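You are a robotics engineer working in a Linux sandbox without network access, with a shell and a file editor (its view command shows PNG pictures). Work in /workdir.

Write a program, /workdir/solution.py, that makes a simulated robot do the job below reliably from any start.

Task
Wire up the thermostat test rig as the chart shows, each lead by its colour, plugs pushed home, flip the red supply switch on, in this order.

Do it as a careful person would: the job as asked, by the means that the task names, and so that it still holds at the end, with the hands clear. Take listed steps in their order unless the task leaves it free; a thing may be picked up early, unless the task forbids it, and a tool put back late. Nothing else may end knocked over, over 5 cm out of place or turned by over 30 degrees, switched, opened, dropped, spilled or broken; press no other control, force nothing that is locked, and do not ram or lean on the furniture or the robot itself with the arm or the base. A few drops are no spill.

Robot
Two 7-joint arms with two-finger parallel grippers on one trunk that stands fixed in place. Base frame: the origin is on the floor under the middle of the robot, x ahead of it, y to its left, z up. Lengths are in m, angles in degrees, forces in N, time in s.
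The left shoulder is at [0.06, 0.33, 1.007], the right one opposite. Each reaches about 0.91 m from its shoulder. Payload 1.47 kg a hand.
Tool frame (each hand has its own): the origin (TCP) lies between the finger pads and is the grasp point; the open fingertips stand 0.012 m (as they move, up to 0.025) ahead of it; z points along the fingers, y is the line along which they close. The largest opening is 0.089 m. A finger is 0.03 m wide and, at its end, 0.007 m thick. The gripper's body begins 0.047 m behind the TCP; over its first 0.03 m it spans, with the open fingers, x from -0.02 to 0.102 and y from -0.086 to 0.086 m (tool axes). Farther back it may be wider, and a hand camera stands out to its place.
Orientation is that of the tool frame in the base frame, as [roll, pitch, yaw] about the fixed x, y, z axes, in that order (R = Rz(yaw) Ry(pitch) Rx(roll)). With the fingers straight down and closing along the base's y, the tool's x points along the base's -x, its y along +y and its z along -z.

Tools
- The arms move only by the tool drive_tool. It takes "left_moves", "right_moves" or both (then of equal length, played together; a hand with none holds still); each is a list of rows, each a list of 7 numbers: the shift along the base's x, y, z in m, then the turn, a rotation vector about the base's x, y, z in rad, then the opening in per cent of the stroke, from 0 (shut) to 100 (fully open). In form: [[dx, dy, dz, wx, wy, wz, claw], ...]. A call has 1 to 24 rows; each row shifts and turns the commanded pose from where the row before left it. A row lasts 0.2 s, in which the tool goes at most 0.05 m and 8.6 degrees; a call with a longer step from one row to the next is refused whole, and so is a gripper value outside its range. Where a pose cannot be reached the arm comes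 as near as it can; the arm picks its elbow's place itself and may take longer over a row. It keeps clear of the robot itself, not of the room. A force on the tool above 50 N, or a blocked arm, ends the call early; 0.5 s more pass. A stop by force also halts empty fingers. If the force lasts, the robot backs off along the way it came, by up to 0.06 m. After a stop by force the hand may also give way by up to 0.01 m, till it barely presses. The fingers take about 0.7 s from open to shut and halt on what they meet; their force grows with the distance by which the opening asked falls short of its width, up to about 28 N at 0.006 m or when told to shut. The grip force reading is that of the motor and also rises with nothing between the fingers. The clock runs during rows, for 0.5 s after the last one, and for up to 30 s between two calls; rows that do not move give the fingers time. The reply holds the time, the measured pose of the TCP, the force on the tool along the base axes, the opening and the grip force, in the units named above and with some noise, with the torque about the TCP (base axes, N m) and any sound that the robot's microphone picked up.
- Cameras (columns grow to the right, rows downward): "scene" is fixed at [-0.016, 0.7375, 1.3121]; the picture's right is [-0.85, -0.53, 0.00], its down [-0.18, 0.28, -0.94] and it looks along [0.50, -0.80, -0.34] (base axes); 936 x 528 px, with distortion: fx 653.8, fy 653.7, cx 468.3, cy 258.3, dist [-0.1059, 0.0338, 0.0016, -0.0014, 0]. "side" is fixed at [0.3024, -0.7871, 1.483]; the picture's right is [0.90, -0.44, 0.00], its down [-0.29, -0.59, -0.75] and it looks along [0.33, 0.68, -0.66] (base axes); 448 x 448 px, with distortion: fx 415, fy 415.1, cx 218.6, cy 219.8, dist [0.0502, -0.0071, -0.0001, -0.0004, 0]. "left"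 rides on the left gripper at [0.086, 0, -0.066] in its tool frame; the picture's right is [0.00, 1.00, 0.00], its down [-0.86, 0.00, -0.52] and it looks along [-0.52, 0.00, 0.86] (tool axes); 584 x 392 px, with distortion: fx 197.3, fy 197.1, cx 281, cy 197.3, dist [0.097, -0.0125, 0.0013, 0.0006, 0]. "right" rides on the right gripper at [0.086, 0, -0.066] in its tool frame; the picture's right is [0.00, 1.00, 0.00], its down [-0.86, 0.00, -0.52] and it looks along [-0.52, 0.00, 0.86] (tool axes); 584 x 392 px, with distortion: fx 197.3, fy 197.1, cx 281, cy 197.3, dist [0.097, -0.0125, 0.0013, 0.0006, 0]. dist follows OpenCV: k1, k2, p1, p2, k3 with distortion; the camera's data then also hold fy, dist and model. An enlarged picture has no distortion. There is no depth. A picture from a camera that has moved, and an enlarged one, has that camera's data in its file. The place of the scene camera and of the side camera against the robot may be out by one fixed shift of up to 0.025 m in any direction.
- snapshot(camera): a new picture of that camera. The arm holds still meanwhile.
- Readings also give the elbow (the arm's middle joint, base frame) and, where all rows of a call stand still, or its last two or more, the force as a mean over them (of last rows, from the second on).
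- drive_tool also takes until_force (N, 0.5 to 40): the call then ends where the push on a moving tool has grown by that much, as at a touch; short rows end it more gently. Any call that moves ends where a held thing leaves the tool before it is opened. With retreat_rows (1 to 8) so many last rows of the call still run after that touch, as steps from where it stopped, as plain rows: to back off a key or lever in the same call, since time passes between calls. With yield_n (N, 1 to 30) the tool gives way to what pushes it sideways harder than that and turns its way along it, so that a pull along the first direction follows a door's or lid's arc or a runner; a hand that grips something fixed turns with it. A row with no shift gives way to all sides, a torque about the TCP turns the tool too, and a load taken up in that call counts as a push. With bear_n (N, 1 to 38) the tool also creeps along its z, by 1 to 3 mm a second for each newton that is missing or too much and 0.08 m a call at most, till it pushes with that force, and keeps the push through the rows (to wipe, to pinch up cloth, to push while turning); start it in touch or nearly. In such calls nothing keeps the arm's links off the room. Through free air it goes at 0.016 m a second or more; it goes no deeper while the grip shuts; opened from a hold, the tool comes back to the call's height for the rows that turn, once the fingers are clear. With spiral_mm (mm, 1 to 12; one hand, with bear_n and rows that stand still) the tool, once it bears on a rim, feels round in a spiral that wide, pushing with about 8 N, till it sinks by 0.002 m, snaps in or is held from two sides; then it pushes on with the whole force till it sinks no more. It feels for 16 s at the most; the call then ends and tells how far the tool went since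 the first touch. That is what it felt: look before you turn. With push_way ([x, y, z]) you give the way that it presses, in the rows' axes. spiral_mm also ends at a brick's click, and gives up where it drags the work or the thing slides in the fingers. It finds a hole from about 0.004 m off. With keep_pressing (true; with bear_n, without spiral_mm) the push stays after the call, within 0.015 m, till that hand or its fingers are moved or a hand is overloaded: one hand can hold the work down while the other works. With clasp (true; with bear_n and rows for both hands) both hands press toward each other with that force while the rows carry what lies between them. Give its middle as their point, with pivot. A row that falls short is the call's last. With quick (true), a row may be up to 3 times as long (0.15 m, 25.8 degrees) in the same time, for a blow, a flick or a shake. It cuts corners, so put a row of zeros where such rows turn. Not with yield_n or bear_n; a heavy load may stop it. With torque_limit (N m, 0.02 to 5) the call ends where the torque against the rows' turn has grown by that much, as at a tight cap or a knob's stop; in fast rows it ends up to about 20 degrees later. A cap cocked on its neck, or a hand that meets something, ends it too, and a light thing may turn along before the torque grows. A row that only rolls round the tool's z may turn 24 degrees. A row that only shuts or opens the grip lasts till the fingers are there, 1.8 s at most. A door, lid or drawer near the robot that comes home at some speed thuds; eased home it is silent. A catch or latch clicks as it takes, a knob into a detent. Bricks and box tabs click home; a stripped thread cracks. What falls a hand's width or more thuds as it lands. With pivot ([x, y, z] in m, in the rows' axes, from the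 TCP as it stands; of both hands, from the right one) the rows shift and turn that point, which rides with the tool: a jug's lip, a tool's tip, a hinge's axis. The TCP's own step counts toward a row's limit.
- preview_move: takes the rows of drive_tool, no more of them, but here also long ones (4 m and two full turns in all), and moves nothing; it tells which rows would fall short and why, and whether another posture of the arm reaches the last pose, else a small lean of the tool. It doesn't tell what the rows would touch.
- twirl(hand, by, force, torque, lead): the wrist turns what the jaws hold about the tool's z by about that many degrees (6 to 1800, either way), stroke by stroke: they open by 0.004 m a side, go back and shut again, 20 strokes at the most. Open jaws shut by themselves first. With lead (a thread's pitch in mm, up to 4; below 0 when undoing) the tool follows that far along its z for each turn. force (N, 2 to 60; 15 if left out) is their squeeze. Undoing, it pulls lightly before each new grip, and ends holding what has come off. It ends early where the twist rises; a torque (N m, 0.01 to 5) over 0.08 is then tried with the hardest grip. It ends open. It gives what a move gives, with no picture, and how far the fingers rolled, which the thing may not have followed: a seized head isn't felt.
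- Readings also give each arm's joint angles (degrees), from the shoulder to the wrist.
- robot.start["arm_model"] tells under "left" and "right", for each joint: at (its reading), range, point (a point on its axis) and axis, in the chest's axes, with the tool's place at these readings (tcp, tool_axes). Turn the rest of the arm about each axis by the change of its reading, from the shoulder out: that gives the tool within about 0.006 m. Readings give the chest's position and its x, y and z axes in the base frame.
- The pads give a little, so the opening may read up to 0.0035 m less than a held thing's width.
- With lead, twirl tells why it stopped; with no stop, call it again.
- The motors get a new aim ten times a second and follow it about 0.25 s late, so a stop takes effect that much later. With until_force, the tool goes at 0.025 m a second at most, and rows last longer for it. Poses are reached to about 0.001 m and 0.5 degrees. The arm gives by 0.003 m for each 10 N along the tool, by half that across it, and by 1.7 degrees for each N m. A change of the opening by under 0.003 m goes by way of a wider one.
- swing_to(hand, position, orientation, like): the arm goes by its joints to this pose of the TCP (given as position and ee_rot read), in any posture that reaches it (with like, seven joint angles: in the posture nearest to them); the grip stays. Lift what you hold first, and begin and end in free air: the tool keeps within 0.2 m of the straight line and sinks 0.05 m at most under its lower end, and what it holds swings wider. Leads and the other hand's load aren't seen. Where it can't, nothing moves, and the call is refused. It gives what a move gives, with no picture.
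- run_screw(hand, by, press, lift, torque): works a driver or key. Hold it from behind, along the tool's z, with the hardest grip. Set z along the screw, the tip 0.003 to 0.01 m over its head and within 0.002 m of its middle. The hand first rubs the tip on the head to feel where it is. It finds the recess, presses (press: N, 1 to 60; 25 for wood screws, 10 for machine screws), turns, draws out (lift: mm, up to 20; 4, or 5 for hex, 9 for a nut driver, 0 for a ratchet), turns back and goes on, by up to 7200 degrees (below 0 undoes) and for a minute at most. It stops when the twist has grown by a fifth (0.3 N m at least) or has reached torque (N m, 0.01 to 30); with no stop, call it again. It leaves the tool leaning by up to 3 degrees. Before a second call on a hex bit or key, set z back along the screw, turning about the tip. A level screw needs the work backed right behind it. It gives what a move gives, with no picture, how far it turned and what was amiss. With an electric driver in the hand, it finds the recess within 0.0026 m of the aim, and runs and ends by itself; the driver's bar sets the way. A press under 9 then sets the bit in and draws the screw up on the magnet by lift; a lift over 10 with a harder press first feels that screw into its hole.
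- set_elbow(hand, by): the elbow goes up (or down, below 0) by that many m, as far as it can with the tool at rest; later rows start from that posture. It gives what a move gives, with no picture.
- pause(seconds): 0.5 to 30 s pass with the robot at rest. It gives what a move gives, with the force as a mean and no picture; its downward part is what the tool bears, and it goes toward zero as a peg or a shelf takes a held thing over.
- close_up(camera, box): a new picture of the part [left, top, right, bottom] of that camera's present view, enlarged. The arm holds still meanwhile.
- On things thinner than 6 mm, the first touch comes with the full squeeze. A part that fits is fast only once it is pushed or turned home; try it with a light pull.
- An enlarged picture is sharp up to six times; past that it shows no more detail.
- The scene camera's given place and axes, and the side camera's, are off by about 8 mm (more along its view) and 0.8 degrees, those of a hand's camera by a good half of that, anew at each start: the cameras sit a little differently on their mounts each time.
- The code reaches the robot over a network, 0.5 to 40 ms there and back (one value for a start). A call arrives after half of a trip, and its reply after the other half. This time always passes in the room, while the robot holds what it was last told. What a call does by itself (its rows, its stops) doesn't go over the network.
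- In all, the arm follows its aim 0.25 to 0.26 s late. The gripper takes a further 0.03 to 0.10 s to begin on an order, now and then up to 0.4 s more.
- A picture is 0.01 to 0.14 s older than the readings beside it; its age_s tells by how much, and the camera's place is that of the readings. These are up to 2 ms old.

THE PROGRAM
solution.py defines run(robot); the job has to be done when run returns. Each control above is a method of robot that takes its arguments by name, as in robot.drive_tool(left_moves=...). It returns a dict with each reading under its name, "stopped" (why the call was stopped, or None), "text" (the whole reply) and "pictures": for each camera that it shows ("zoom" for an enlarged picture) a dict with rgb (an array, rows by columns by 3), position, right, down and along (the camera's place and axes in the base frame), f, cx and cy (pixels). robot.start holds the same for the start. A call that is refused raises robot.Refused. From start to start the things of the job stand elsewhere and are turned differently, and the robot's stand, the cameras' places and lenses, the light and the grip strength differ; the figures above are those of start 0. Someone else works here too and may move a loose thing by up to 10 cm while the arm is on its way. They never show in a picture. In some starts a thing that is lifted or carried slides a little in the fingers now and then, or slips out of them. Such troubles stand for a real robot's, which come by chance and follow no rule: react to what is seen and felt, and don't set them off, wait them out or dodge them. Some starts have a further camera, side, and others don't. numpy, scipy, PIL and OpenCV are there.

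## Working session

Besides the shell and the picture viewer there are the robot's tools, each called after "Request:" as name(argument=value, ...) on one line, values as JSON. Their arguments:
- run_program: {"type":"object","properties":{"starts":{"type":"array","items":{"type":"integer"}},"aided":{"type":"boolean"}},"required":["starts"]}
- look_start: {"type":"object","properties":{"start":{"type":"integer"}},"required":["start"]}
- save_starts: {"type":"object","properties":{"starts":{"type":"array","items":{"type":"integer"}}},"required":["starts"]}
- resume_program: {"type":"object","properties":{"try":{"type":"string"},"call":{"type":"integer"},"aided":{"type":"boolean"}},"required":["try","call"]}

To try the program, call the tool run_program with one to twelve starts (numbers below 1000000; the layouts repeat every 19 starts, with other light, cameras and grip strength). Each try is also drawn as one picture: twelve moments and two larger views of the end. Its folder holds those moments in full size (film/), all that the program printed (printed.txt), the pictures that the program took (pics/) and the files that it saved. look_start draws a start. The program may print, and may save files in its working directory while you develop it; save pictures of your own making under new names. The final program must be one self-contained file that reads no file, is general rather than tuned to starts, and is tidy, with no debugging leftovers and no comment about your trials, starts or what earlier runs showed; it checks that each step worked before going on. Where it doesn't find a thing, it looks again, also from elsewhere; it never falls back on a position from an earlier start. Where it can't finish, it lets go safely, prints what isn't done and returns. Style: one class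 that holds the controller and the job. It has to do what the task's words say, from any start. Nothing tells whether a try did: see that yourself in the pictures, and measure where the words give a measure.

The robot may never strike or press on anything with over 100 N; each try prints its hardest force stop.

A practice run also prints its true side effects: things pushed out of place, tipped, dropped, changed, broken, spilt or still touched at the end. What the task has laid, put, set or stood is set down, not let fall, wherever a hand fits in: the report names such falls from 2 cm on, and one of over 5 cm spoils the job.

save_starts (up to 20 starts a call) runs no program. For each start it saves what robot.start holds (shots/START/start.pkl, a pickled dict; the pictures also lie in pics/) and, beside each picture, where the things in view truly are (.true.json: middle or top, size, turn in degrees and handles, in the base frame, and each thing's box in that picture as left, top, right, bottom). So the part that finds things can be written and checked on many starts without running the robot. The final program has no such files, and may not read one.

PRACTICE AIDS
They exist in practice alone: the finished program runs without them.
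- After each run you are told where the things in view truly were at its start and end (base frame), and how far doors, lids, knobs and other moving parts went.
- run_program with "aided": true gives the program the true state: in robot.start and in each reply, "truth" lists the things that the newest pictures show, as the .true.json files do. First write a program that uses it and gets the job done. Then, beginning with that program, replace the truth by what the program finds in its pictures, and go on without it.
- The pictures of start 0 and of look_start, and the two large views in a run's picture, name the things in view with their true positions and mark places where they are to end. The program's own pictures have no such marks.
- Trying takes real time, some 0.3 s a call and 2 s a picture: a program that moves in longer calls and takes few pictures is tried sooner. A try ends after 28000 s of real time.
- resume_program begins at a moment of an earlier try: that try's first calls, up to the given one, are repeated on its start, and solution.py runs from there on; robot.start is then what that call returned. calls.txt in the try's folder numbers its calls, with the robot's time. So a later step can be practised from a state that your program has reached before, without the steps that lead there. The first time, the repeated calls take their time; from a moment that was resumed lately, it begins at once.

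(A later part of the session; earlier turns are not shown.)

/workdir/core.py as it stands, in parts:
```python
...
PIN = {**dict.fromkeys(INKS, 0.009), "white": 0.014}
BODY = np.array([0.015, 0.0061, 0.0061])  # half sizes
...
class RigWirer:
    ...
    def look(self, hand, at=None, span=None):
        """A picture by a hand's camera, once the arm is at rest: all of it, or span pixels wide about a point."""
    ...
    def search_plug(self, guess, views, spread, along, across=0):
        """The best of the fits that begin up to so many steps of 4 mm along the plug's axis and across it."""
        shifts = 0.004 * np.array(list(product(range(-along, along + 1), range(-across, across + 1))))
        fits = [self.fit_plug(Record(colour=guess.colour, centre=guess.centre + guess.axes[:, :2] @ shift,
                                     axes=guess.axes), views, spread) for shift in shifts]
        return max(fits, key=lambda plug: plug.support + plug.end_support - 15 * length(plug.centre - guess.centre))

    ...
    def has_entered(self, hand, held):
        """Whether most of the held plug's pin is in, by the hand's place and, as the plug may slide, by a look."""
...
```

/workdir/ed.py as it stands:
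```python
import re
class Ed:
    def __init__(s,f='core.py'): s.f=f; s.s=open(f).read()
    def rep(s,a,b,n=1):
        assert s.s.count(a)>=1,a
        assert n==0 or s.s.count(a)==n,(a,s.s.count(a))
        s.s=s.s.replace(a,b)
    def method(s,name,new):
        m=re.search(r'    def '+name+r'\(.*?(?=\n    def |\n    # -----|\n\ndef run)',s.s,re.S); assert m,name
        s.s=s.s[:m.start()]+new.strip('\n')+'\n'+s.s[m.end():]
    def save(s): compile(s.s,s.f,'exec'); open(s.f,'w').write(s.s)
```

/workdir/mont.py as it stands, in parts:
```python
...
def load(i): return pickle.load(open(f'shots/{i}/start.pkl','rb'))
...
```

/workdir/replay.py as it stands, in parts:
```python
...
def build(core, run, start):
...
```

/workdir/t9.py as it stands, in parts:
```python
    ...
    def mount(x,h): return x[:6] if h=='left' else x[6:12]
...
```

View /workdir/view/a.png

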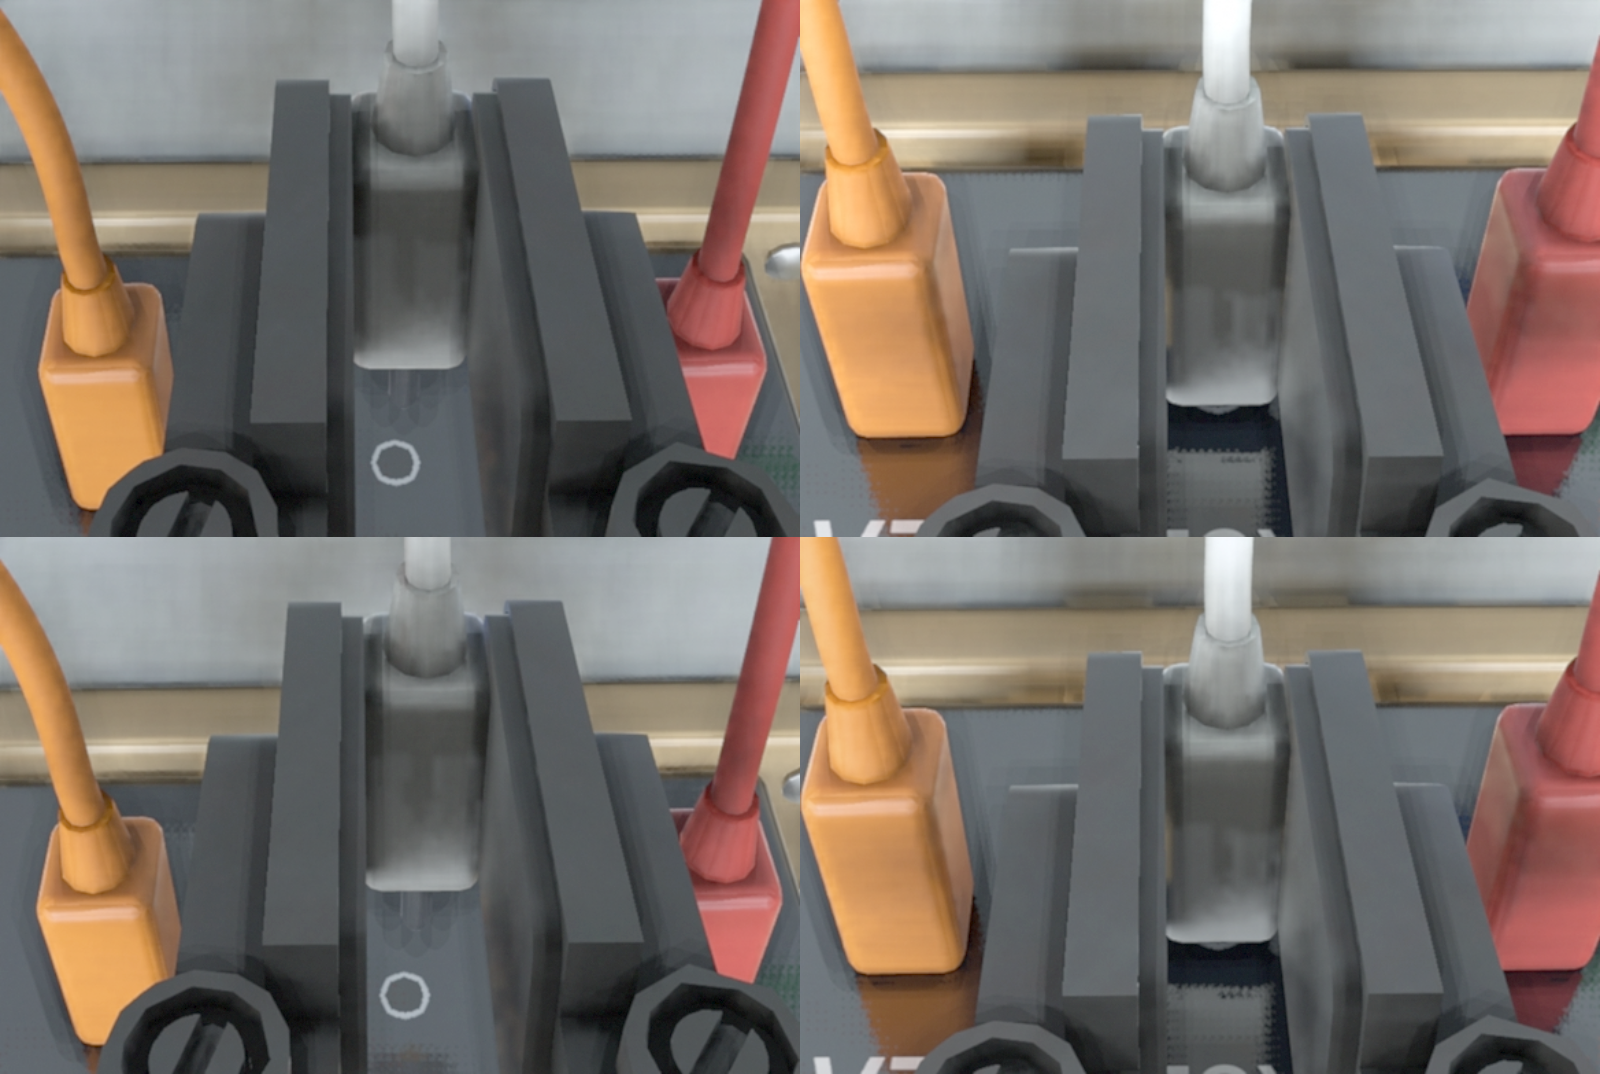

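```bash
cd /workdir; python3 - <<'E'
import glob,re
out={'white':[], 'ink':[]}
for f in sorted(glob.glob('runs/0[123]*/printed.txt')):
    L=[l for l in open(f) if '>>' not in l and 'has_entered' not in l and 'LOOK' not in l and 'FORCED' not in l]
    for i,l in enumerate(L):
        if 'push False' in l and 'mouth' in L[i-1] and 'check_hold' in L[i-2]:
            w=float(re.search(r'went \[ *(-?[\d.]+)',l)[1])
            out['white' if 'white' in L[i-2] else 'ink'].append((round(w-3,1), 'S' if 'push True' in L[i+1] else 'p' if 'push' in L[i+1] else '-'))
for k,v in out.items(): print(k, ' '.join(f'{a}{b}' for a,b in sorted(v)))
E
cat > t33.py <<'E'
import core, numpy as np, pickle, glob
from core import *
from replay import build
from types import SimpleNamespace as NS
np.set_printoptions(suppress=True, precision=4)
d, view = build(core, '039_start323', 323); print(d.rig, d.mount['right'])
for n in ('637','649'):
    v = view(n+'_zoom', 'right')
    for mark in (-0.0206,-0.0235):
        g = Record(colour='white', centre=np.array([mark, 0.033, 0.0]), axes=np.eye(3))
        p = d.search_plug(g, [v], [0.004, 0.001, 0.001, 4, 4, 0.7], 3); print(n, mark, p.centre*1e3, round(p.support,2), round(p.end_support,2))
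for f in sorted(glob.glob('runs/038*/*has_entered.fit')):
    fit = pickle.load(open(f,'rb')); g = NS(**fit['guess'])
    if g.colour != 'white': continue
    v = NS(**pickle.load(open(f[:-4]+'.pkl','rb'))); v.rgb = v.rgb.astype(np.float32)/v.tint
    g.centre[0] = -0.0235; p = d.search_plug(g, [v], [0.004, 0.001, 0.001, 4, 4, 0.7], 3); print(f[5:22], round(fit['fit']['centre'][0]*1e3,1), round(p.centre[0]*1e3,1), round(p.support,2), round(p.end_support,2))
E
python3 t33.py
```

```text
white -0.1- 0.2- 2.0- 2.1- 2.3- 2.4- 3.0- 3.2- 3.6- 7.0S 7.8p 8.0p 9.1p 9.3S 9.9S 10.1S 10.5S 11.5S 11.7S 12.0S 12.3S 12.3p 14.4S
ink -1.2- -1.1- -0.5- -0.4- 0.0- 0.6- 0.8- 0.9- 0.9- 1.1- 1.2- 1.9- 1.9- 2.1- 2.3- 3.1- 3.5- 4.9S 6.4S 6.6S
[ 0.7293 -0.1952  0.7858  0.2367] [-0.0068  0.0025 -0.0016  0.004   0.0002  0.0059]
637 -0.0206 [-18.7904  33.5469  -1.0611] 0.99 1.0
637 -0.0235 [-19.6612  33.5423  -0.4767] 0.99 1.0
649 -0.0206 [-19.1282  33.3078  -0.5655] 0.99 1.0
649 -0.0235 [-18.3961  33.4897  -1.1177] 0.97 1.0
038_start303/v099 -25.1 -24.9 1.0 1.0
038_start303/v101 -16.2 -15.8 0.97 1.0
038_start303/v102 -16.2 -15.2 1.0 1.0
038_start303/v109 -25.7 -25.8 1.0 1.0
038_start303/v111 -12.4 -12.3 1.0 1.0
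038_start304/v113 -13.7 -12.6 1.0 1.0
038_start304/v120 -26.7 -27.8 1.0 1.0
038_start304/v122 -12.5 -12.5 1.0 1.0
```

```bash
cd /workdir; cat > e15.py <<'E'
from ed import Ed
e = Ed()
e.rep('''"""Whether most of the held plug's pin is in, by the hand's place and, as the plug may slide, by a look."""''',
      '''"""Whether the held plug's pin is well in, by the hand's place and, as the plug may slide, by a look."""''')
e.rep('-BODY[0] - 0.4 * PIN[held.colour]', 'ENTERED - BODY[0] - PIN[held.colour]')
e.rep('''SEATED = 0.0022  #''', '''ENTERED = 0.0055  # a pin that seems to be in by less than this may have missed its socket
SEATED = 0.0022  #''')
e.save()
E
PYTHONPATH=. python3 e15.py; cp core.py core_v12.py; cp core.py solution.py; python3 -c "import solution"; diff core_v11.py solution.py; md5sum solution.py
```

```text
62a63
> ENTERED = 0.0055  # a pin that seems to be in by less than this may have missed its socket
1285,1286c1286,1287
<         """Whether most of the held plug's pin is in, by the hand's place and, as the plug may slide, by a look."""
<         plug, mark = self.at_pose(held, self.pose(hand)), -BODY[0] - 0.4 * PIN[held.colour]
---
>         """Whether the held plug's pin is well in, by the hand's place and, as the plug may slide, by a look."""
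>         plug, mark = self.at_pose(held, self.pose(hand)), ENTERED - BODY[0] - PIN[held.colour]
fc5c79a3aa332277d936bb74c1597a86  solution.py
```

Request:
run_program(starts=[380,381,382,383,384,385,386,387,394,395,396,397])

```text
start 380: the program ran to its end; ended at 761 s after 548 calls; force stops 0; side effects: none; picture: runs/041_start380/film.png
truly, at the start (base frame, m): red lead middle [0.625, -0.165, 0.743]; red plug middle [0.634, 0.055, 0.746], turned 93.0 degrees; red plug middle [0.616, -0.386, 0.746], turned 111.0 degrees; white lead middle [0.491, -0.255, 0.743]; white plug middle [0.489, -0.033, 0.746], turned 104.0 degrees; white plug middle [0.491, -0.477, 0.746], turned 96.0 degrees; orange lead middle [0.585, -0.162, 0.743]; orange plug middle [0.596, 0.058, 0.746], turned 123.0 degrees; orange plug middle [0.573, -0.382, 0.746], turned 107.0 degrees; blue lead middle [0.676, -0.241, 0.743]; blue plug middle [0.67, -0.021, 0.746], turned 117.0 degrees; blue plug middle [0.682, -0.461, 0.746], turned 116.0 degrees; green lead middle [0.643, -0.237, 0.743]; green plug middle [0.641, -0.017, 0.746], turned 110.0 degrees; green plug middle [0.644, -0.457, 0.746], turned 99.0 degrees; red supply switch middle [0.759, 0.028, 0.825], turned to -12.0 degrees (shut -12.0, open 12.0)
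truly, at the end (base frame, m): red lead middle [0.609, -0.035, 0.758]; red plug middle [0.715, 0.028, 0.786], turned -158.0 degrees; red plug middle [0.715, -0.129, 0.785], turned -1.0 degrees; white lead middle [0.601, -0.108, 0.762]; white plug middle [0.718, -0.063, 0.786], turned 149.0 degrees; white plug middle [0.717, -0.162, 0.785], turned -3.0 degrees; orange lead middle [0.605, -0.271, 0.761]; orange plug middle [0.715, -0.195, 0.785], turned -153.0 degrees; orange plug middle [0.715, -0.332, 0.785], turned 4.0 degrees; blue lead middle [0.612, -0.308, 0.765]; blue plug middle [0.715, -0.228, 0.786], turned 141.0 degrees; blue plug middle [0.715, -0.415, 0.786], turned -178.0 degrees; green lead middle [0.614, -0.37, 0.762]; green plug middle [0.715, -0.261, 0.786], turned 139.0 degrees; green plug middle [0.715, -0.492, 0.786], turned -51.0 degrees; red supply switch middle [0.761, 0.028, 0.825], turned to 12.0 degrees (shut -12.0, open 12.0)
truly, parts that move: red supply switch turns from -12 (shut) to 12 (open) degrees: -12 at the start, -12 to 12 on the way, 12 at the end
[  64.3 s] chart: red joins 12 V SUPPLY and thermostat POWER
[  64.3 s] chart: white joins PROBE and thermostat PROBE
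[  64.3 s] chart: orange joins thermostat HEAT and HEATER
[  64.3 s] chart: blue joins thermostat COOL and FAN
[  64.3 s] chart: green joins thermostat ALARM and ALARM
[  76.2 s] taking the green plug for thermostat ALARM with the right hand
[ 122.9 s] the green plug is home in thermostat ALARM
[ 141.0 s] taking the blue plug for thermostat COOL with the right hand
[ 187.4 s] the blue plug is home in thermostat COOL
[ 204.5 s] drawing the blue lead into the open with the right hand
[ 250.1 s] taking the orange plug for thermostat HEAT with the right hand
[ 295.3 s] the orange plug is home in thermostat HEAT
[ 304.9 s] taking the orange plug for HEATER with the right hand
[ 344.5 s] the orange plug is home in HEATER
[ 348.7 s] taking the blue plug for FAN with the right hand
[ 387.6 s] the blue plug is home in FAN
[ 392.6 s] taking the green plug for ALARM with the right hand
[ 434.6 s] the green plug is home in ALARM
[ 454.6 s] taking the red plug for 12 V SUPPLY with the left hand
[ 492.0 s] the red plug is home in 12 V SUPPLY
[ 502.3 s] drawing the red lead into the open with the left hand
[ 543.6 s] taking the red plug for thermostat POWER with the right hand
[ 584.1 s] the red plug is home in thermostat POWER
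[ 603.9 s] taking the white plug for PROBE with the left hand
[ 646.2 s] the white plug is home in PROBE
[ 654.1 s] taking the white plug for thermostat PROBE with the right hand
[ 705.0 s] the white plug is home in thermostat PROBE
[ 757.6 s] the supply is switched on

start 381: the program ran to its end; ended at 743 s after 522 calls; force stops 0; side effects: none; picture: runs/041_start381/film.png
truly, at the start (base frame, m): red lead middle [0.529, -0.068, 0.743]; red plug middle [0.531, 0.15, 0.746], turned 104.0 degrees; red plug middle [0.535, -0.287, 0.746], turned 115.0 degrees; white lead middle [0.432, -0.063, 0.744]; white plug middle [0.432, 0.158, 0.746], turned 83.0 degrees; white plug middle [0.41, -0.284, 0.746], turned 78.0 degrees; orange lead middle [0.578, -0.073, 0.743]; orange plug middle [0.564, 0.146, 0.746], turned 129.0 degrees; orange plug middle [0.587, -0.293, 0.746], turned 115.0 degrees; blue lead middle [0.525, -0.179, 0.744]; blue plug middle [0.56, 0.034, 0.746], turned 9.0 degrees; blue plug middle [0.475, -0.391, 0.746], turned 134.0 degrees; green lead middle [0.413, -0.135, 0.743]; green plug middle [0.472, 0.077, 0.746], turned 123.0 degrees; green plug middle [0.381, -0.351, 0.746], turned 83.0 degrees; red supply switch middle [0.659, 0.128, 0.825], turned to -12.0 degrees (shut -12.0, open 12.0)
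truly, at the end (base frame, m): red lead middle [0.511, 0.062, 0.759]; red plug middle [0.615, 0.127, 0.786], turned -16.0 degrees; red plug middle [0.615, -0.029, 0.786], turned -20.0 degrees; white lead middle [0.527, 0.029, 0.774]; white plug middle [0.617, 0.037, 0.786], turned 136.0 degrees; white plug middle [0.618, -0.062, 0.786], turned 102.0 degrees; orange lead middle [0.505, -0.16, 0.762]; orange plug middle [0.615, -0.095, 0.786], turned -167.0 degrees; orange plug middle [0.615, -0.232, 0.785], turned -7.0 degrees; blue lead middle [0.507, -0.223, 0.762]; blue plug middle [0.615, -0.128, 0.786], turned -169.0 degrees; blue plug middle [0.615, -0.315, 0.786], turned -4.0 degrees; green lead middle [0.513, -0.279, 0.765]; green plug middle [0.615, -0.161, 0.786], turned -176.0 degrees; green plug middle [0.615, -0.392, 0.786], turned 50.0 degrees; red supply switch middle [0.661, 0.128, 0.825], turned to 12.0 degrees (shut -12.0, open 12.0)
truly, parts that move: red supply switch turns from -12 (shut) to 12 (open) degrees: -12 at the start, -12 to 12 on the way, 12 at the end
[  57.8 s] chart: red joins 12 V SUPPLY and thermostat POWER
[  57.8 s] chart: white joins PROBE and thermostat PROBE
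[  57.8 s] chart: orange joins thermostat HEAT and HEATER
[  57.8 s] chart: blue joins thermostat COOL and FAN
[  57.8 s] chart: green joins thermostat ALARM and ALARM
[  64.2 s] taking the green plug for thermostat ALARM with the left hand
[ 107.3 s] the green plug is home in thermostat ALARM
[ 111.0 s] taking the blue plug for thermostat COOL with the left hand
[ 146.9 s] the blue plug is home in thermostat COOL
[ 150.6 s] taking the orange plug for thermostat HEAT with the left hand
[ 194.3 s] the orange plug is home in thermostat HEAT
[ 201.5 s] drawing the orange lead into the open with the right hand
[ 240.4 s] taking the orange plug for HEATER with the right hand
[ 279.5 s] the orange plug is home in HEATER
[ 283.6 s] taking the blue plug for FAN with the right hand
[ 319.0 s] the blue plug is home in FAN
[ 326.1 s] taking the green plug for ALARM with the right hand
[ 364.3 s] the green plug is home in ALARM
[ 372.1 s] taking the red plug for 12 V SUPPLY with the left hand
[ 406.8 s] the red plug is home in 12 V SUPPLY
[ 417.1 s] drawing the red lead into the open with the left hand
[ 459.1 s] taking the red plug for thermostat POWER with the right hand
[ 499.3 s] the red plug is home in thermostat POWER
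[ 506.4 s] taking the white plug for PROBE with the left hand
[ 548.3 s] the white plug is home in PROBE
[ 558.4 s] drawing the white lead into the open with the left hand
[ 596.8 s] drawing the white lead into the open with the left hand
[ 642.8 s] taking the white plug for thermostat PROBE with the right hand
[ 682.5 s] the white plug is home in thermostat PROBE
[ 740.7 s] the supply is switched on

start 382: the program ran to its end; ended at 860 s after 602 calls; force stops 0; side effects: none; picture: runs/041_start382/film.png
truly, at the start (base frame, m): red lead middle [0.555, -0.218, 0.743]; red plug middle [0.553, -0.001, 0.747], turned 102.0 degrees; red plug middle [0.539, -0.437, 0.746], turned 100.0 degrees; white lead middle [0.449, -0.221, 0.743]; white plug middle [0.42, -0.005, 0.747], turned 113.0 degrees; white plug middle [0.446, -0.443, 0.746], turned 166.0 degrees; orange lead middle [0.562, -0.126, 0.744]; orange plug middle [0.563, 0.093, 0.746], turned 123.0 degrees; orange plug middle [0.571, -0.346, 0.746], turned 98.0 degrees; blue lead middle [0.627, -0.193, 0.743]; blue plug middle [0.624, 0.027, 0.746], turned 116.0 degrees; blue plug middle [0.629, -0.413, 0.746], turned 115.0 degrees; green lead middle [0.459, -0.108, 0.744]; green plug middle [0.445, 0.111, 0.746], turned 178.0 degrees; green plug middle [0.472, -0.327, 0.746], turned 4.0 degrees; red supply switch middle [0.709, 0.078, 0.825], turned to -12.0 degrees (shut -12.0, open 12.0)
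truly, at the end (base frame, m): red lead middle [0.557, 0.006, 0.763]; red plug middle [0.665, 0.078, 0.785], turned 148.0 degrees; red plug middle [0.665, -0.079, 0.786], turned -90.0 degrees; white lead middle [0.559, -0.045, 0.763]; white plug middle [0.667, -0.013, 0.786], turned 110.0 degrees; white plug middle [0.667, -0.112, 0.786], turned -90.0 degrees; orange lead middle [0.56, -0.192, 0.759]; orange plug middle [0.665, -0.145, 0.785], turned -177.0 degrees; orange plug middle [0.665, -0.282, 0.786], turned -37.0 degrees; blue lead middle [0.583, -0.23, 0.772]; blue plug middle [0.665, -0.178, 0.785], turned -125.0 degrees; blue plug middle [0.665, -0.364, 0.786], turned -73.0 degrees; green lead middle [0.577, -0.299, 0.77]; green plug middle [0.665, -0.211, 0.786], turned 174.0 degrees; green plug middle [0.665, -0.441, 0.786], turned -60.0 degrees; red supply switch middle [0.711, 0.078, 0.825], turned to 12.0 degrees (shut -12.0, open 12.0)
truly, parts that move: red supply switch turns from -12 (shut) to 12 (open) degrees: -12 at the start, -12 to 12 on the way, 12 at the end
[  57.1 s] chart: red joins 12 V SUPPLY and thermostat POWER
[  57.1 s] chart: white joins PROBE and thermostat PROBE
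[  57.1 s] chart: orange joins thermostat HEAT and HEATER
[  57.1 s] chart: blue joins thermostat COOL and FAN
[  57.1 s] chart: green joins thermostat ALARM and ALARM
[  69.3 s] taking the green plug for thermostat ALARM with the right hand
[ 119.4 s] the green plug is home in thermostat ALARM
[ 136.2 s] taking the blue plug for thermostat COOL with the right hand
[ 182.4 s] the blue plug is home in thermostat COOL
[ 199.5 s] taking the blue plug for FAN with the right hand
[ 211.1 s] laying the blue plug down for a new grip
[ 234.5 s] taking the orange plug for thermostat HEAT with the left hand
[ 279.4 s] the orange plug is home in thermostat HEAT
[ 287.8 s] taking the orange plug for HEATER with the right hand
[ 326.3 s] the orange plug is home in HEATER
[ 330.5 s] taking the blue plug for FAN with the right hand
[ 365.5 s] the blue plug is home in FAN
[ 371.3 s] taking the green plug for ALARM with the right hand
[ 408.5 s] the green plug is home in ALARM
[ 416.4 s] taking the red plug for 12 V SUPPLY with the left hand
[ 456.8 s] the red plug is home in 12 V SUPPLY
[ 465.9 s] drawing the red lead into the open with the left hand
[ 508.1 s] taking the red plug for thermostat POWER with the right hand
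[ 543.5 s] the red plug is home in thermostat POWER
[ 551.1 s] taking the white plug for PROBE with the left hand
[ 592.4 s] the white plug is home in PROBE
[ 603.0 s] drawing the white lead into the open with the right hand
[ 616.2 s] something lies under the fingers
[ 625.1 s] drawing the white lead into the open with the left hand
[ 668.7 s] taking the white plug for thermostat PROBE with the right hand
[ 684.6 s] laying the white plug down for a new grip
[ 723.0 s] drawing the white lead into the open with the left hand
[ 763.9 s] taking the white plug for thermostat PROBE with the right hand
[ 803.9 s] the white plug is home in thermostat PROBE
[ 857.1 s] the supply is switched on

start 383: the program ran to its end; ended at 810 s after 591 calls; force stops 0; side effects: none; picture: runs/041_start383/film.png
truly, at the start (base frame, m): red lead middle [0.526, -0.112, 0.743]; red plug middle [0.503, 0.107, 0.747], turned 99.0 degrees; red plug middle [0.539, -0.332, 0.746], turned -33.0 degrees; white lead middle [0.399, -0.118, 0.743]; white plug middle [0.394, 0.105, 0.746], turned 105.0 degrees; white plug middle [0.403, -0.34, 0.746], turned 97.0 degrees; orange lead middle [0.5, -0.003, 0.743]; orange plug middle [0.527, 0.214, 0.746], turned 129.0 degrees; orange plug middle [0.467, -0.22, 0.746], turned 92.0 degrees; blue lead middle [0.583, -0.111, 0.743]; blue plug middle [0.594, 0.109, 0.746], turned 113.0 degrees; blue plug middle [0.571, -0.331, 0.746], turned 111.0 degrees; green lead middle [0.439, -0.085, 0.743]; green plug middle [0.438, 0.136, 0.746], turned 110.0 degrees; green plug middle [0.439, -0.305, 0.746], turned 99.0 degrees; red supply switch middle [0.659, 0.178, 0.825], turned to -12.0 degrees (shut -12.0, open 12.0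)
truly, at the end (base frame, m): red lead middle [0.507, 0.107, 0.763]; red plug middle [0.615, 0.178, 0.786], turned -179.0 degrees; red plug middle [0.615, 0.021, 0.785], turned -90.0 degrees; white lead middle [0.501, 0.041, 0.763]; white plug middle [0.617, 0.087, 0.786], turned 177.0 degrees; white plug middle [0.617, -0.012, 0.786], turned 1.0 degrees; orange lead middle [0.513, -0.084, 0.762]; orange plug middle [0.615, -0.045, 0.786], turned -173.0 degrees; orange plug middle [0.615, -0.181, 0.786], turned 33.0 degrees; blue lead middle [0.508, -0.17, 0.761]; blue plug middle [0.615, -0.078, 0.786], turned -160.0 degrees; blue plug middle [0.615, -0.265, 0.786], turned -27.0 degrees; green lead middle [0.512, -0.229, 0.765]; green plug middle [0.615, -0.111, 0.785], turned -173.0 degrees; green plug middle [0.615, -0.342, 0.786], turned -35.0 degrees; red supply switch middle [0.661, 0.178, 0.825], turned to 12.0 degrees (shut -12.0, open 12.0)
truly, parts that move: red supply switch turns from -12 (shut) to 12 (open) degrees: -12 at the start, -12 to 12 on the way, 12 at the end
[  61.6 s] chart: red joins 12 V SUPPLY and thermostat POWER
[  61.6 s] chart: white joins PROBE and thermostat PROBE
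[  61.6 s] chart: orange joins thermostat HEAT and HEATER
[  61.6 s] chart: blue joins thermostat COOL and FAN
[  61.6 s] chart: green joins thermostat ALARM and ALARM
[  68.0 s] taking the green plug for thermostat ALARM with the left hand
[ 115.8 s] the green plug is home in thermostat ALARM
[ 120.6 s] taking the blue plug for thermostat COOL with the left hand
[ 137.2 s] the fingers shut on 0.0 mm, which is not a plug alone
[ 144.8 s] sliding the blue plug away from the rig with the left hand
[ 173.4 s] taking the blue plug for thermostat COOL with the left hand
[ 190.3 s] laying the blue plug down for a new grip
[ 217.5 s] taking the blue plug for thermostat COOL with the left hand
[ 253.4 s] the blue plug is home in thermostat COOL
[ 257.2 s] taking the orange plug for thermostat HEAT with the left hand
[ 303.3 s] the orange plug is home in thermostat HEAT
[ 310.1 s] taking the orange plug for HEATER with the right hand
[ 350.5 s] the orange plug is home in HEATER
[ 355.1 s] taking the blue plug for FAN with the right hand
[ 370.5 s] laying the blue plug down for a new grip
[ 393.0 s] taking the blue plug for FAN with the right hand
[ 424.1 s] the blue plug is home in FAN
[ 427.9 s] taking the green plug for ALARM with the right hand
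[ 465.4 s] the green plug is home in ALARM
[ 473.2 s] taking the red plug for 12 V SUPPLY with the left hand
[ 512.4 s] the red plug is home in 12 V SUPPLY
[ 522.8 s] drawing the red lead into the open with the left hand
[ 573.1 s] drawing the red lead into the open with the left hand
[ 609.0 s] taking the red plug for thermostat POWER with the right hand
[ 648.0 s] the red plug is home in thermostat POWER
[ 656.0 s] taking the white plug for PROBE with the left hand
[ 694.6 s] the white plug is home in PROBE
[ 701.2 s] taking the white plug for thermostat PROBE with the right hand
[ 749.1 s] the white plug is home in thermostat PROBE
[ 807.1 s] the supply is switched on

start 384: the program ran to its end; ended at 742 s after 528 calls; force stops 0; side effects: none; picture: runs/041_start384/film.png
truly, at the start (base frame, m): red lead middle [0.529, -0.139, 0.743]; red plug middle [0.54, 0.081, 0.746], turned 160.0 degrees; red plug middle [0.517, -0.359, 0.746], turned 111.0 degrees; white lead middle [0.407, -0.073, 0.743]; white plug middle [0.404, 0.149, 0.746], turned 104.0 degrees; white plug middle [0.41, -0.296, 0.746], turned 96.0 degrees; orange lead middle [0.481, -0.079, 0.743]; orange plug middle [0.473, 0.141, 0.746], turned 127.0 degrees; orange plug middle [0.487, -0.299, 0.746], turned 112.0 degrees; blue lead middle [0.55, -0.065, 0.743]; blue plug middle [0.55, 0.155, 0.746], turned 70.0 degrees; blue plug middle [0.549, -0.285, 0.746], turned 113.0 degrees; green lead middle [0.465, -0.146, 0.743]; green plug middle [0.462, 0.074, 0.746], turned 110.0 degrees; green plug middle [0.467, -0.367, 0.746], turned 99.0 degrees; red supply switch middle [0.659, 0.128, 0.825], turned to -12.0 degrees (shut -12.0, open 12.0)
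truly, at the end (base frame, m): red lead middle [0.509, 0.068, 0.764]; red plug middle [0.615, 0.128, 0.786], turned -151.0 degrees; red plug middle [0.615, -0.029, 0.786], turned 90.0 degrees; white lead middle [0.521, 0.018, 0.768]; white plug middle [0.617, 0.037, 0.786], turned 178.0 degrees; white plug middle [0.617, -0.062, 0.786], turned -14.0 degrees; orange lead middle [0.509, -0.149, 0.76]; orange plug middle [0.615, -0.095, 0.786], turned 178.0 degrees; orange plug middle [0.615, -0.232, 0.786], turned -21.0 degrees; blue lead middle [0.512, -0.204, 0.761]; blue plug middle [0.615, -0.128, 0.786], turned -141.0 degrees; blue plug middle [0.615, -0.314, 0.786], turned -82.0 degrees; green lead middle [0.513, -0.279, 0.762]; green plug middle [0.615, -0.161, 0.786], turned -180.0 degrees; green plug middle [0.615, -0.392, 0.785], turned 4.0 degrees; red supply switch middle [0.661, 0.128, 0.825], turned to 12.0 degrees (shut -12.0, open 12.0)
truly, parts that move: red supply switch turns from -12 (shut) to 12 (open) degrees: -12 at the start, -12 to 12 on the way, 12 at the end
[  58.8 s] chart: red joins 12 V SUPPLY and thermostat POWER
[  58.8 s] chart: white joins PROBE and thermostat PROBE
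[  58.8 s] chart: orange joins thermostat HEAT and HEATER
[  58.8 s] chart: blue joins thermostat COOL and FAN
[  58.8 s] chart: green joins thermostat ALARM and ALARM
[  65.3 s] taking the green plug for thermostat ALARM with the left hand
[ 109.2 s] the green plug is home in thermostat ALARM
[ 112.9 s] taking the blue plug for thermostat COOL with the left hand
[ 158.3 s] the blue plug is home in thermostat COOL
[ 162.6 s] taking the orange plug for thermostat HEAT with the left hand
[ 207.9 s] the orange plug is home in thermostat HEAT
[ 215.1 s] taking the orange plug for HEATER with the right hand
[ 227.1 s] something lies under the fingers
[ 236.4 s] drawing the orange lead into the open with the left hand
[ 274.3 s] taking the orange plug for HEATER with the right hand
[ 310.8 s] the orange plug is home in HEATER
[ 315.2 s] taking the blue plug for FAN with the right hand
[ 352.9 s] the blue plug is home in FAN
[ 361.8 s] taking the green plug for ALARM with the right hand
[ 395.6 s] the green plug is home in ALARM
[ 403.8 s] taking the red plug for 12 V SUPPLY with the left hand
[ 444.0 s] the red plug is home in 12 V SUPPLY
[ 453.4 s] drawing the red lead into the open with the left hand
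[ 498.0 s] taking the red plug for thermostat POWER with the right hand
[ 538.0 s] the red plug is home in thermostat POWER
[ 545.3 s] taking the white plug for PROBE with the left hand
[ 591.4 s] the white plug is home in PROBE
[ 602.1 s] drawing the white lead into the open with the left hand
[ 641.1 s] taking the white plug for thermostat PROBE with the right hand
[ 682.7 s] the white plug is home in thermostat PROBE
[ 739.4 s] the supply is switched on

start 385: the program ran to its end; ended at 868 s after 614 calls; force stops 0; side effects: none; picture: runs/041_start385/film.png
truly, at the start (base frame, m): red lead middle [0.51, -0.099, 0.744]; red plug middle [0.546, 0.117, 0.746], turned 86.0 degrees; red plug middle [0.486, -0.314, 0.747], turned 99.0 degrees; white lead middle [0.355, -0.109, 0.744]; white plug middle [0.371, 0.112, 0.746], turned -2.0 degrees; white plug middle [0.361, -0.33, 0.746], turned 159.0 degrees; orange lead middle [0.364, -0.114, 0.743]; orange plug middle [0.33, 0.1, 0.746], turned 126.0 degrees; orange plug middle [0.41, -0.328, 0.746], turned 132.0 degrees; blue lead middle [0.459, -0.205, 0.743]; blue plug middle [0.385, -0.002, 0.746], turned 119.0 degrees; blue plug middle [0.487, -0.422, 0.746], turned 115.0 degrees; green lead middle [0.489, -0.129, 0.743]; green plug middle [0.442, 0.085, 0.746], turned 125.0 degrees; green plug middle [0.54, -0.343, 0.746], turned 74.0 degrees; red supply switch middle [0.609, 0.078, 0.825], turned to -12.0 degrees (shut -12.0, open 12.0)
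truly, at the end (base frame, m): red lead middle [0.464, 0.018, 0.759]; red plug middle [0.565, 0.078, 0.786], turned 178.0 degrees; red plug middle [0.565, -0.079, 0.786], turned -21.0 degrees; white lead middle [0.47, -0.039, 0.764]; white plug middle [0.567, -0.013, 0.786], turned 169.0 degrees; white plug middle [0.567, -0.112, 0.786], turned -3.0 degrees; orange lead middle [0.461, -0.183, 0.765]; orange plug middle [0.565, -0.145, 0.786], turned -171.0 degrees; orange plug middle [0.565, -0.282, 0.785], turned -5.0 degrees; blue lead middle [0.458, -0.273, 0.762]; blue plug middle [0.565, -0.178, 0.786], turned -62.0 degrees; blue plug middle [0.565, -0.365, 0.786], turned 48.0 degrees; green lead middle [0.473, -0.315, 0.763]; green plug middle [0.565, -0.211, 0.786], turned -179.0 degrees; green plug middle [0.565, -0.442, 0.786], turned -88.0 degrees; red supply switch middle [0.611, 0.078, 0.825], turned to 12.0 degrees (shut -12.0, open 12.0)
truly, parts that move: red supply switch turns from -12 (shut) to 12 (open) degrees: -12 at the start, -12 to 12 on the way, 12 at the end
[  61.1 s] chart: red joins 12 V SUPPLY and thermostat POWER
[  61.1 s] chart: white joins PROBE and thermostat PROBE
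[  61.1 s] chart: orange joins thermostat HEAT and HEATER
[  61.1 s] chart: blue joins thermostat COOL and FAN
[  61.1 s] chart: green joins thermostat ALARM and ALARM
[  67.9 s] taking the green plug for thermostat ALARM with the left hand
[ 112.1 s] the green plug is home in thermostat ALARM
[ 115.7 s] no hand reaches the green plug
[ 119.8 s] sliding the green plug away from the rig with the right hand
[ 152.4 s] sliding the green plug away from the rig with the right hand
[ 178.2 s] taking the blue plug for thermostat COOL with the left hand
[ 221.1 s] the blue plug is home in thermostat COOL
[ 228.7 s] drawing the green lead into the open with the right hand
[ 266.2 s] taking the orange plug for thermostat HEAT with the left hand
[ 311.8 s] the orange plug is home in thermostat HEAT
[ 318.4 s] taking the orange plug for HEATER with the right hand
[ 354.7 s] the orange plug is home in HEATER
[ 358.7 s] taking the blue plug for FAN with the right hand
[ 395.4 s] the blue plug is home in FAN
[ 419.7 s] taking the green plug for ALARM with the right hand
[ 431.3 s] laying the green plug down for a new grip
[ 454.6 s] taking the green plug for ALARM with the right hand
[ 490.5 s] the green plug is home in ALARM
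[ 498.2 s] taking the red plug for 12 V SUPPLY with the left hand
[ 510.5 s] laying the red plug down for a new grip
[ 531.8 s] taking the red plug for 12 V SUPPLY with the left hand
[ 566.4 s] the red plug is home in 12 V SUPPLY
[ 576.7 s] drawing the red lead into the open with the left hand
[ 621.2 s] taking the red plug for thermostat POWER with the right hand
[ 659.2 s] the red plug is home in thermostat POWER
[ 666.6 s] taking the white plug for PROBE with the left hand
[ 707.8 s] the white plug is home in PROBE
[ 717.6 s] drawing the white lead into the open with the left hand
[ 760.1 s] taking the white plug for thermostat PROBE with the right hand
[ 805.7 s] the white plug is home in thermostat PROBE
[ 865.0 s] the supply is switched on

start 386: the program ran to its end; ended at 726 s after 523 calls; force stops 0; side effects: none; picture: runs/041_start386/film.png
truly, at the start (base frame, m): red lead middle [0.524, -0.279, 0.743]; red plug middle [0.509, -0.059, 0.746], turned 99.0 degrees; red plug middle [0.537, -0.499, 0.746], turned 117.0 degrees; white lead middle [0.395, -0.255, 0.743]; white plug middle [0.404, -0.033, 0.746], turned 101.0 degrees; white plug middle [0.386, -0.477, 0.746], turned 93.0 degrees; orange lead middle [0.485, -0.196, 0.743]; orange plug middle [0.477, 0.024, 0.746], turned 128.0 degrees; orange plug middle [0.492, -0.416, 0.746], turned 112.0 degrees; blue lead middle [0.565, -0.278, 0.743]; blue plug middle [0.56, -0.057, 0.746], turned 117.0 degrees; blue plug middle [0.569, -0.498, 0.746], turned 115.0 degrees; green lead middle [0.439, -0.16, 0.743]; green plug middle [0.424, 0.059, 0.746], turned 113.0 degrees; green plug middle [0.453, -0.38, 0.746], turned 102.0 degrees; red supply switch middle [0.659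, 0.028, 0.825], turned to -12.0 degrees (shut -12.0, open 12.0)
truly, at the end (base frame, m): red lead middle [0.507, -0.04, 0.761]; red plug middle [0.615, 0.028, 0.786], turned -118.0 degrees; red plug middle [0.615, -0.129, 0.786], turned -172.0 degrees; white lead middle [0.501, -0.108, 0.763]; white plug middle [0.617, -0.063, 0.786], turned -169.0 degrees; white plug middle [0.618, -0.162, 0.786], turned 116.0 degrees; orange lead middle [0.508, -0.255, 0.765]; orange plug middle [0.615, -0.195, 0.786], turned -114.0 degrees; orange plug middle [0.615, -0.332, 0.786], turned -127.0 degrees; blue lead middle [0.508, -0.316, 0.762]; blue plug middle [0.615, -0.228, 0.786], turned -19.0 degrees; blue plug middle [0.615, -0.415, 0.785], turned -56.0 degrees; green lead middle [0.513, -0.378, 0.764]; green plug middle [0.615, -0.261, 0.785], turned -175.0 degrees; green plug middle [0.615, -0.492, 0.786], turned 12.0 degrees; red supply switch middle [0.661, 0.028, 0.825], turned to 12.0 degrees (shut -12.0, open 12.0)
truly, parts that move: red supply switch turns from -12 (shut) to 12 (open) degrees: -12 at the start, -12 to 12 on the way, 12 at the end
[  60.3 s] chart: red joins 12 V SUPPLY and thermostat POWER
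[  60.3 s] chart: white joins PROBE and thermostat PROBE
[  60.3 s] chart: orange joins thermostat HEAT and HEATER
[  60.3 s] chart: blue joins thermostat COOL and FAN
[  60.3 s] chart: green joins thermostat ALARM and ALARM
[  73.4 s] taking the green plug for thermostat ALARM with the right hand
[ 124.8 s] the green plug is home in thermostat ALARM
[ 140.8 s] taking the blue plug for thermostat COOL with the right hand
[ 181.5 s] the blue plug is home in thermostat COOL
[ 194.1 s] taking the orange plug for thermostat HEAT with the left hand
[ 235.3 s] the orange plug is home in thermostat HEAT
[ 242.3 s] taking the orange plug for HEATER with the right hand
[ 255.4 s] something lies under the fingers
[ 259.9 s] drawing the orange lead into the open with the right hand
[ 297.5 s] taking the orange plug for HEATER with the right hand
[ 336.9 s] the orange plug is home in HEATER
[ 343.4 s] taking the blue plug for FAN with the right hand
[ 380.8 s] the blue plug is home in FAN
[ 386.9 s] taking the green plug for ALARM with the right hand
[ 420.7 s] the green plug is home in ALARM
[ 428.9 s] taking the red plug for 12 V SUPPLY with the left hand
[ 471.6 s] the red plug is home in 12 V SUPPLY
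[ 482.6 s] drawing the red lead into the open with the left hand
[ 526.7 s] taking the red plug for thermostat POWER with the right hand
[ 566.3 s] the red plug is home in thermostat POWER
[ 574.1 s] taking the white plug for PROBE with the left hand
[ 616.2 s] the white plug is home in PROBE
[ 622.1 s] taking the white plug for thermostat PROBE with the right hand
[ 666.4 s] the white plug is home in thermostat PROBE
[ 723.0 s] the supply is switched on

start 387: the program ran to its end; ended at 660 s after 484 calls; force stops 0; side effects: none; picture: runs/041_start387/film.png
truly, at the start (base frame, m): red lead middle [0.554, -0.069, 0.743]; red plug middle [0.575, 0.151, 0.746], turned 93.0 degrees; red plug middle [0.532, -0.288, 0.746], turned 146.0 degrees; white lead middle [0.394, -0.185, 0.743]; white plug middle [0.381, 0.037, 0.746], turned 107.0 degrees; white plug middle [0.406, -0.407, 0.746], turned 99.0 degrees; orange lead middle [0.493, -0.063, 0.743]; orange plug middle [0.511, 0.156, 0.746], turned 125.0 degrees; orange plug middle [0.473, -0.282, 0.746], turned 107.0 degrees; blue lead middle [0.508, -0.166, 0.744]; blue plug middle [0.446, 0.043, 0.746], turned 123.0 degrees; blue plug middle [0.531, -0.384, 0.746], turned 54.0 degrees; green lead middle [0.424, -0.102, 0.743]; green plug middle [0.435, 0.117, 0.746], turned 110.0 degrees; green plug middle [0.413, -0.323, 0.746], turned 96.0 degrees; red supply switch middle [0.659, 0.128, 0.825], turned to -12.0 degrees (shut -12.0, open 12.0)
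truly, at the end (base frame, m): red lead middle [0.51, 0.065, 0.761]; red plug middle [0.615, 0.128, 0.786], turned -96.0 degrees; red plug middle [0.615, -0.028, 0.786], turned -160.0 degrees; white lead middle [0.501, -0.008, 0.763]; white plug middle [0.617, 0.037, 0.786], turned -134.0 degrees; white plug middle [0.617, -0.062, 0.786], turned 10.0 degrees; orange lead middle [0.503, -0.162, 0.762]; orange plug middle [0.615, -0.095, 0.786], turned -171.0 degrees; orange plug middle [0.615, -0.232, 0.786], turned 71.0 degrees; blue lead middle [0.508, -0.222, 0.762]; blue plug middle [0.615, -0.128, 0.786], turned 133.0 degrees; blue plug middle [0.615, -0.315, 0.786], turned 55.0 degrees; green lead middle [0.513, -0.279, 0.767]; green plug middle [0.615, -0.161, 0.786], turned 150.0 degrees; green plug middle [0.615, -0.392, 0.786], turned 123.0 degrees; red supply switch middle [0.661, 0.128, 0.825], turned to 12.0 degrees (shut -12.0, open 12.0)
truly, parts that move: red supply switch turns from -12 (shut) to 12 (open) degrees: -12 at the start, -12 to 12 on the way, 12 at the end
[  62.9 s] chart: red joins 12 V SUPPLY and thermostat POWER
[  62.9 s] chart: white joins PROBE and thermostat PROBE
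[  62.9 s] chart: orange joins thermostat HEAT and HEATER
[  62.9 s] chart: blue joins thermostat COOL and FAN
[  62.9 s] chart: green joins thermostat ALARM and ALARM
[  70.1 s] taking the green plug for thermostat ALARM with the left hand
[ 117.9 s] the green plug is home in thermostat ALARM
[ 122.2 s] taking the blue plug for thermostat COOL with the left hand
[ 166.6 s] the blue plug is home in thermostat COOL
[ 170.3 s] taking the orange plug for thermostat HEAT with the left hand
[ 216.2 s] the orange plug is home in thermostat HEAT
[ 223.4 s] taking the orange plug for HEATER with the right hand
[ 260.5 s] the orange plug is home in HEATER
[ 264.3 s] taking the blue plug for FAN with the right hand
[ 305.6 s] the blue plug is home in FAN
[ 312.7 s] taking the green plug for ALARM with the right hand
[ 349.6 s] the green plug is home in ALARM
[ 357.6 s] taking the red plug for 12 V SUPPLY with the left hand
[ 396.1 s] the red plug is home in 12 V SUPPLY
[ 406.4 s] drawing the red lead into the open with the left hand
[ 450.3 s] taking the red plug for thermostat POWER with the right hand
[ 494.4 s] the red plug is home in thermostat POWER
[ 501.2 s] taking the white plug for PROBE with the left hand
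[ 545.5 s] the white plug is home in PROBE
[ 552.2 s] taking the white plug for thermostat PROBE with the right hand
[ 600.5 s] the white plug is home in thermostat PROBE
[ 657.4 s] the supply is switched on

start 394: the program ran to its end; ended at 980 s after 697 calls; force stops 0; side effects: none; picture: runs/041_start394/film.png
truly, at the start (base frame, m): red lead middle [0.58, -0.211, 0.745]; red plug middle [0.549, 0.003, 0.746], turned 120.0 degrees; red plug middle [0.587, -0.43, 0.746], turned -176.0 degrees; white lead middle [0.437, -0.213, 0.743]; white plug middle [0.439, 0.009, 0.746], turned 103.0 degrees; white plug middle [0.434, -0.436, 0.746], turned 95.0 degrees; orange lead middle [0.586, -0.119, 0.743]; orange plug middle [0.616, 0.091, 0.746], turned 43.0 degrees; orange plug middle [0.545, -0.332, 0.746], turned 168.0 degrees; blue lead middle [0.624, -0.127, 0.744]; blue plug middle [0.573, 0.084, 0.746], turned 140.0 degrees; blue plug middle [0.633, -0.346, 0.746], turned 126.0 degrees; green lead middle [0.492, -0.118, 0.743]; green plug middle [0.5, 0.102, 0.746], turned 107.0 degrees; green plug middle [0.482, -0.338, 0.746], turned 96.0 degrees; red supply switch middle [0.709, 0.078, 0.825], turned to -12.0 degrees (shut -12.0, open 12.0)
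truly, at the end (base frame, m): red lead middle [0.603, -0.059, 0.764]; red plug middle [0.665, 0.078, 0.786], turned 152.0 degrees; red plug middle [0.665, -0.079, 0.786], turned -93.0 degrees; white lead middle [0.551, -0.058, 0.762]; white plug middle [0.667, -0.013, 0.786], turned -135.0 degrees; white plug middle [0.667, -0.112, 0.785], turned 18.0 degrees; orange lead middle [0.604, -0.143, 0.762]; orange plug middle [0.665, -0.144, 0.786], turned -95.0 degrees; orange plug middle [0.665, -0.28, 0.786], turned -41.0 degrees; blue lead middle [0.565, -0.25, 0.759]; blue plug middle [0.665, -0.177, 0.786], turned -139.0 degrees; blue plug middle [0.665, -0.365, 0.786], turned -41.0 degrees; green lead middle [0.594, -0.283, 0.77]; green plug middle [0.665, -0.21, 0.786], turned -118.0 degrees; green plug middle [0.665, -0.442, 0.786], turned 32.0 degrees; red supply switch middle [0.711, 0.078, 0.825], turned to 12.0 degrees (shut -12.0, open 12.0)
truly, parts that move: red supply switch turns from -12 (shut) to 12 (open) degrees: -12 at the start, -12 to 12 on the way, 12 at the end
[  58.9 s] chart: red joins 12 V SUPPLY and thermostat POWER
[  58.9 s] chart: white joins PROBE and thermostat PROBE
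[  58.9 s] chart: orange joins thermostat HEAT and HEATER
[  58.9 s] chart: blue joins thermostat COOL and FAN
[  58.9 s] chart: green joins thermostat ALARM and ALARM
[  71.6 s] taking the green plug for thermostat ALARM with the right hand
[ 124.1 s] the green plug is home in thermostat ALARM
[ 139.3 s] taking the blue plug for thermostat COOL with the right hand
[ 188.7 s] the blue plug is home in thermostat COOL
[ 205.7 s] drawing the blue lead into the open with the right hand
[ 244.5 s] taking the orange plug for thermostat HEAT with the left hand
[ 291.1 s] the orange plug is home in thermostat HEAT
[ 297.4 s] taking the orange plug for HEATER with the right hand
[ 337.0 s] the orange plug is home in HEATER
[ 341.2 s] drawing the blue lead into the open with the right hand
[ 377.8 s] taking the blue plug for FAN with the right hand
[ 417.1 s] the blue plug is home in FAN
[ 423.2 s] taking the green plug for ALARM with the right hand
[ 463.3 s] the green plug is home in ALARM
[ 471.8 s] taking the red plug for 12 V SUPPLY with the left hand
[ 511.9 s] the red plug is home in 12 V SUPPLY
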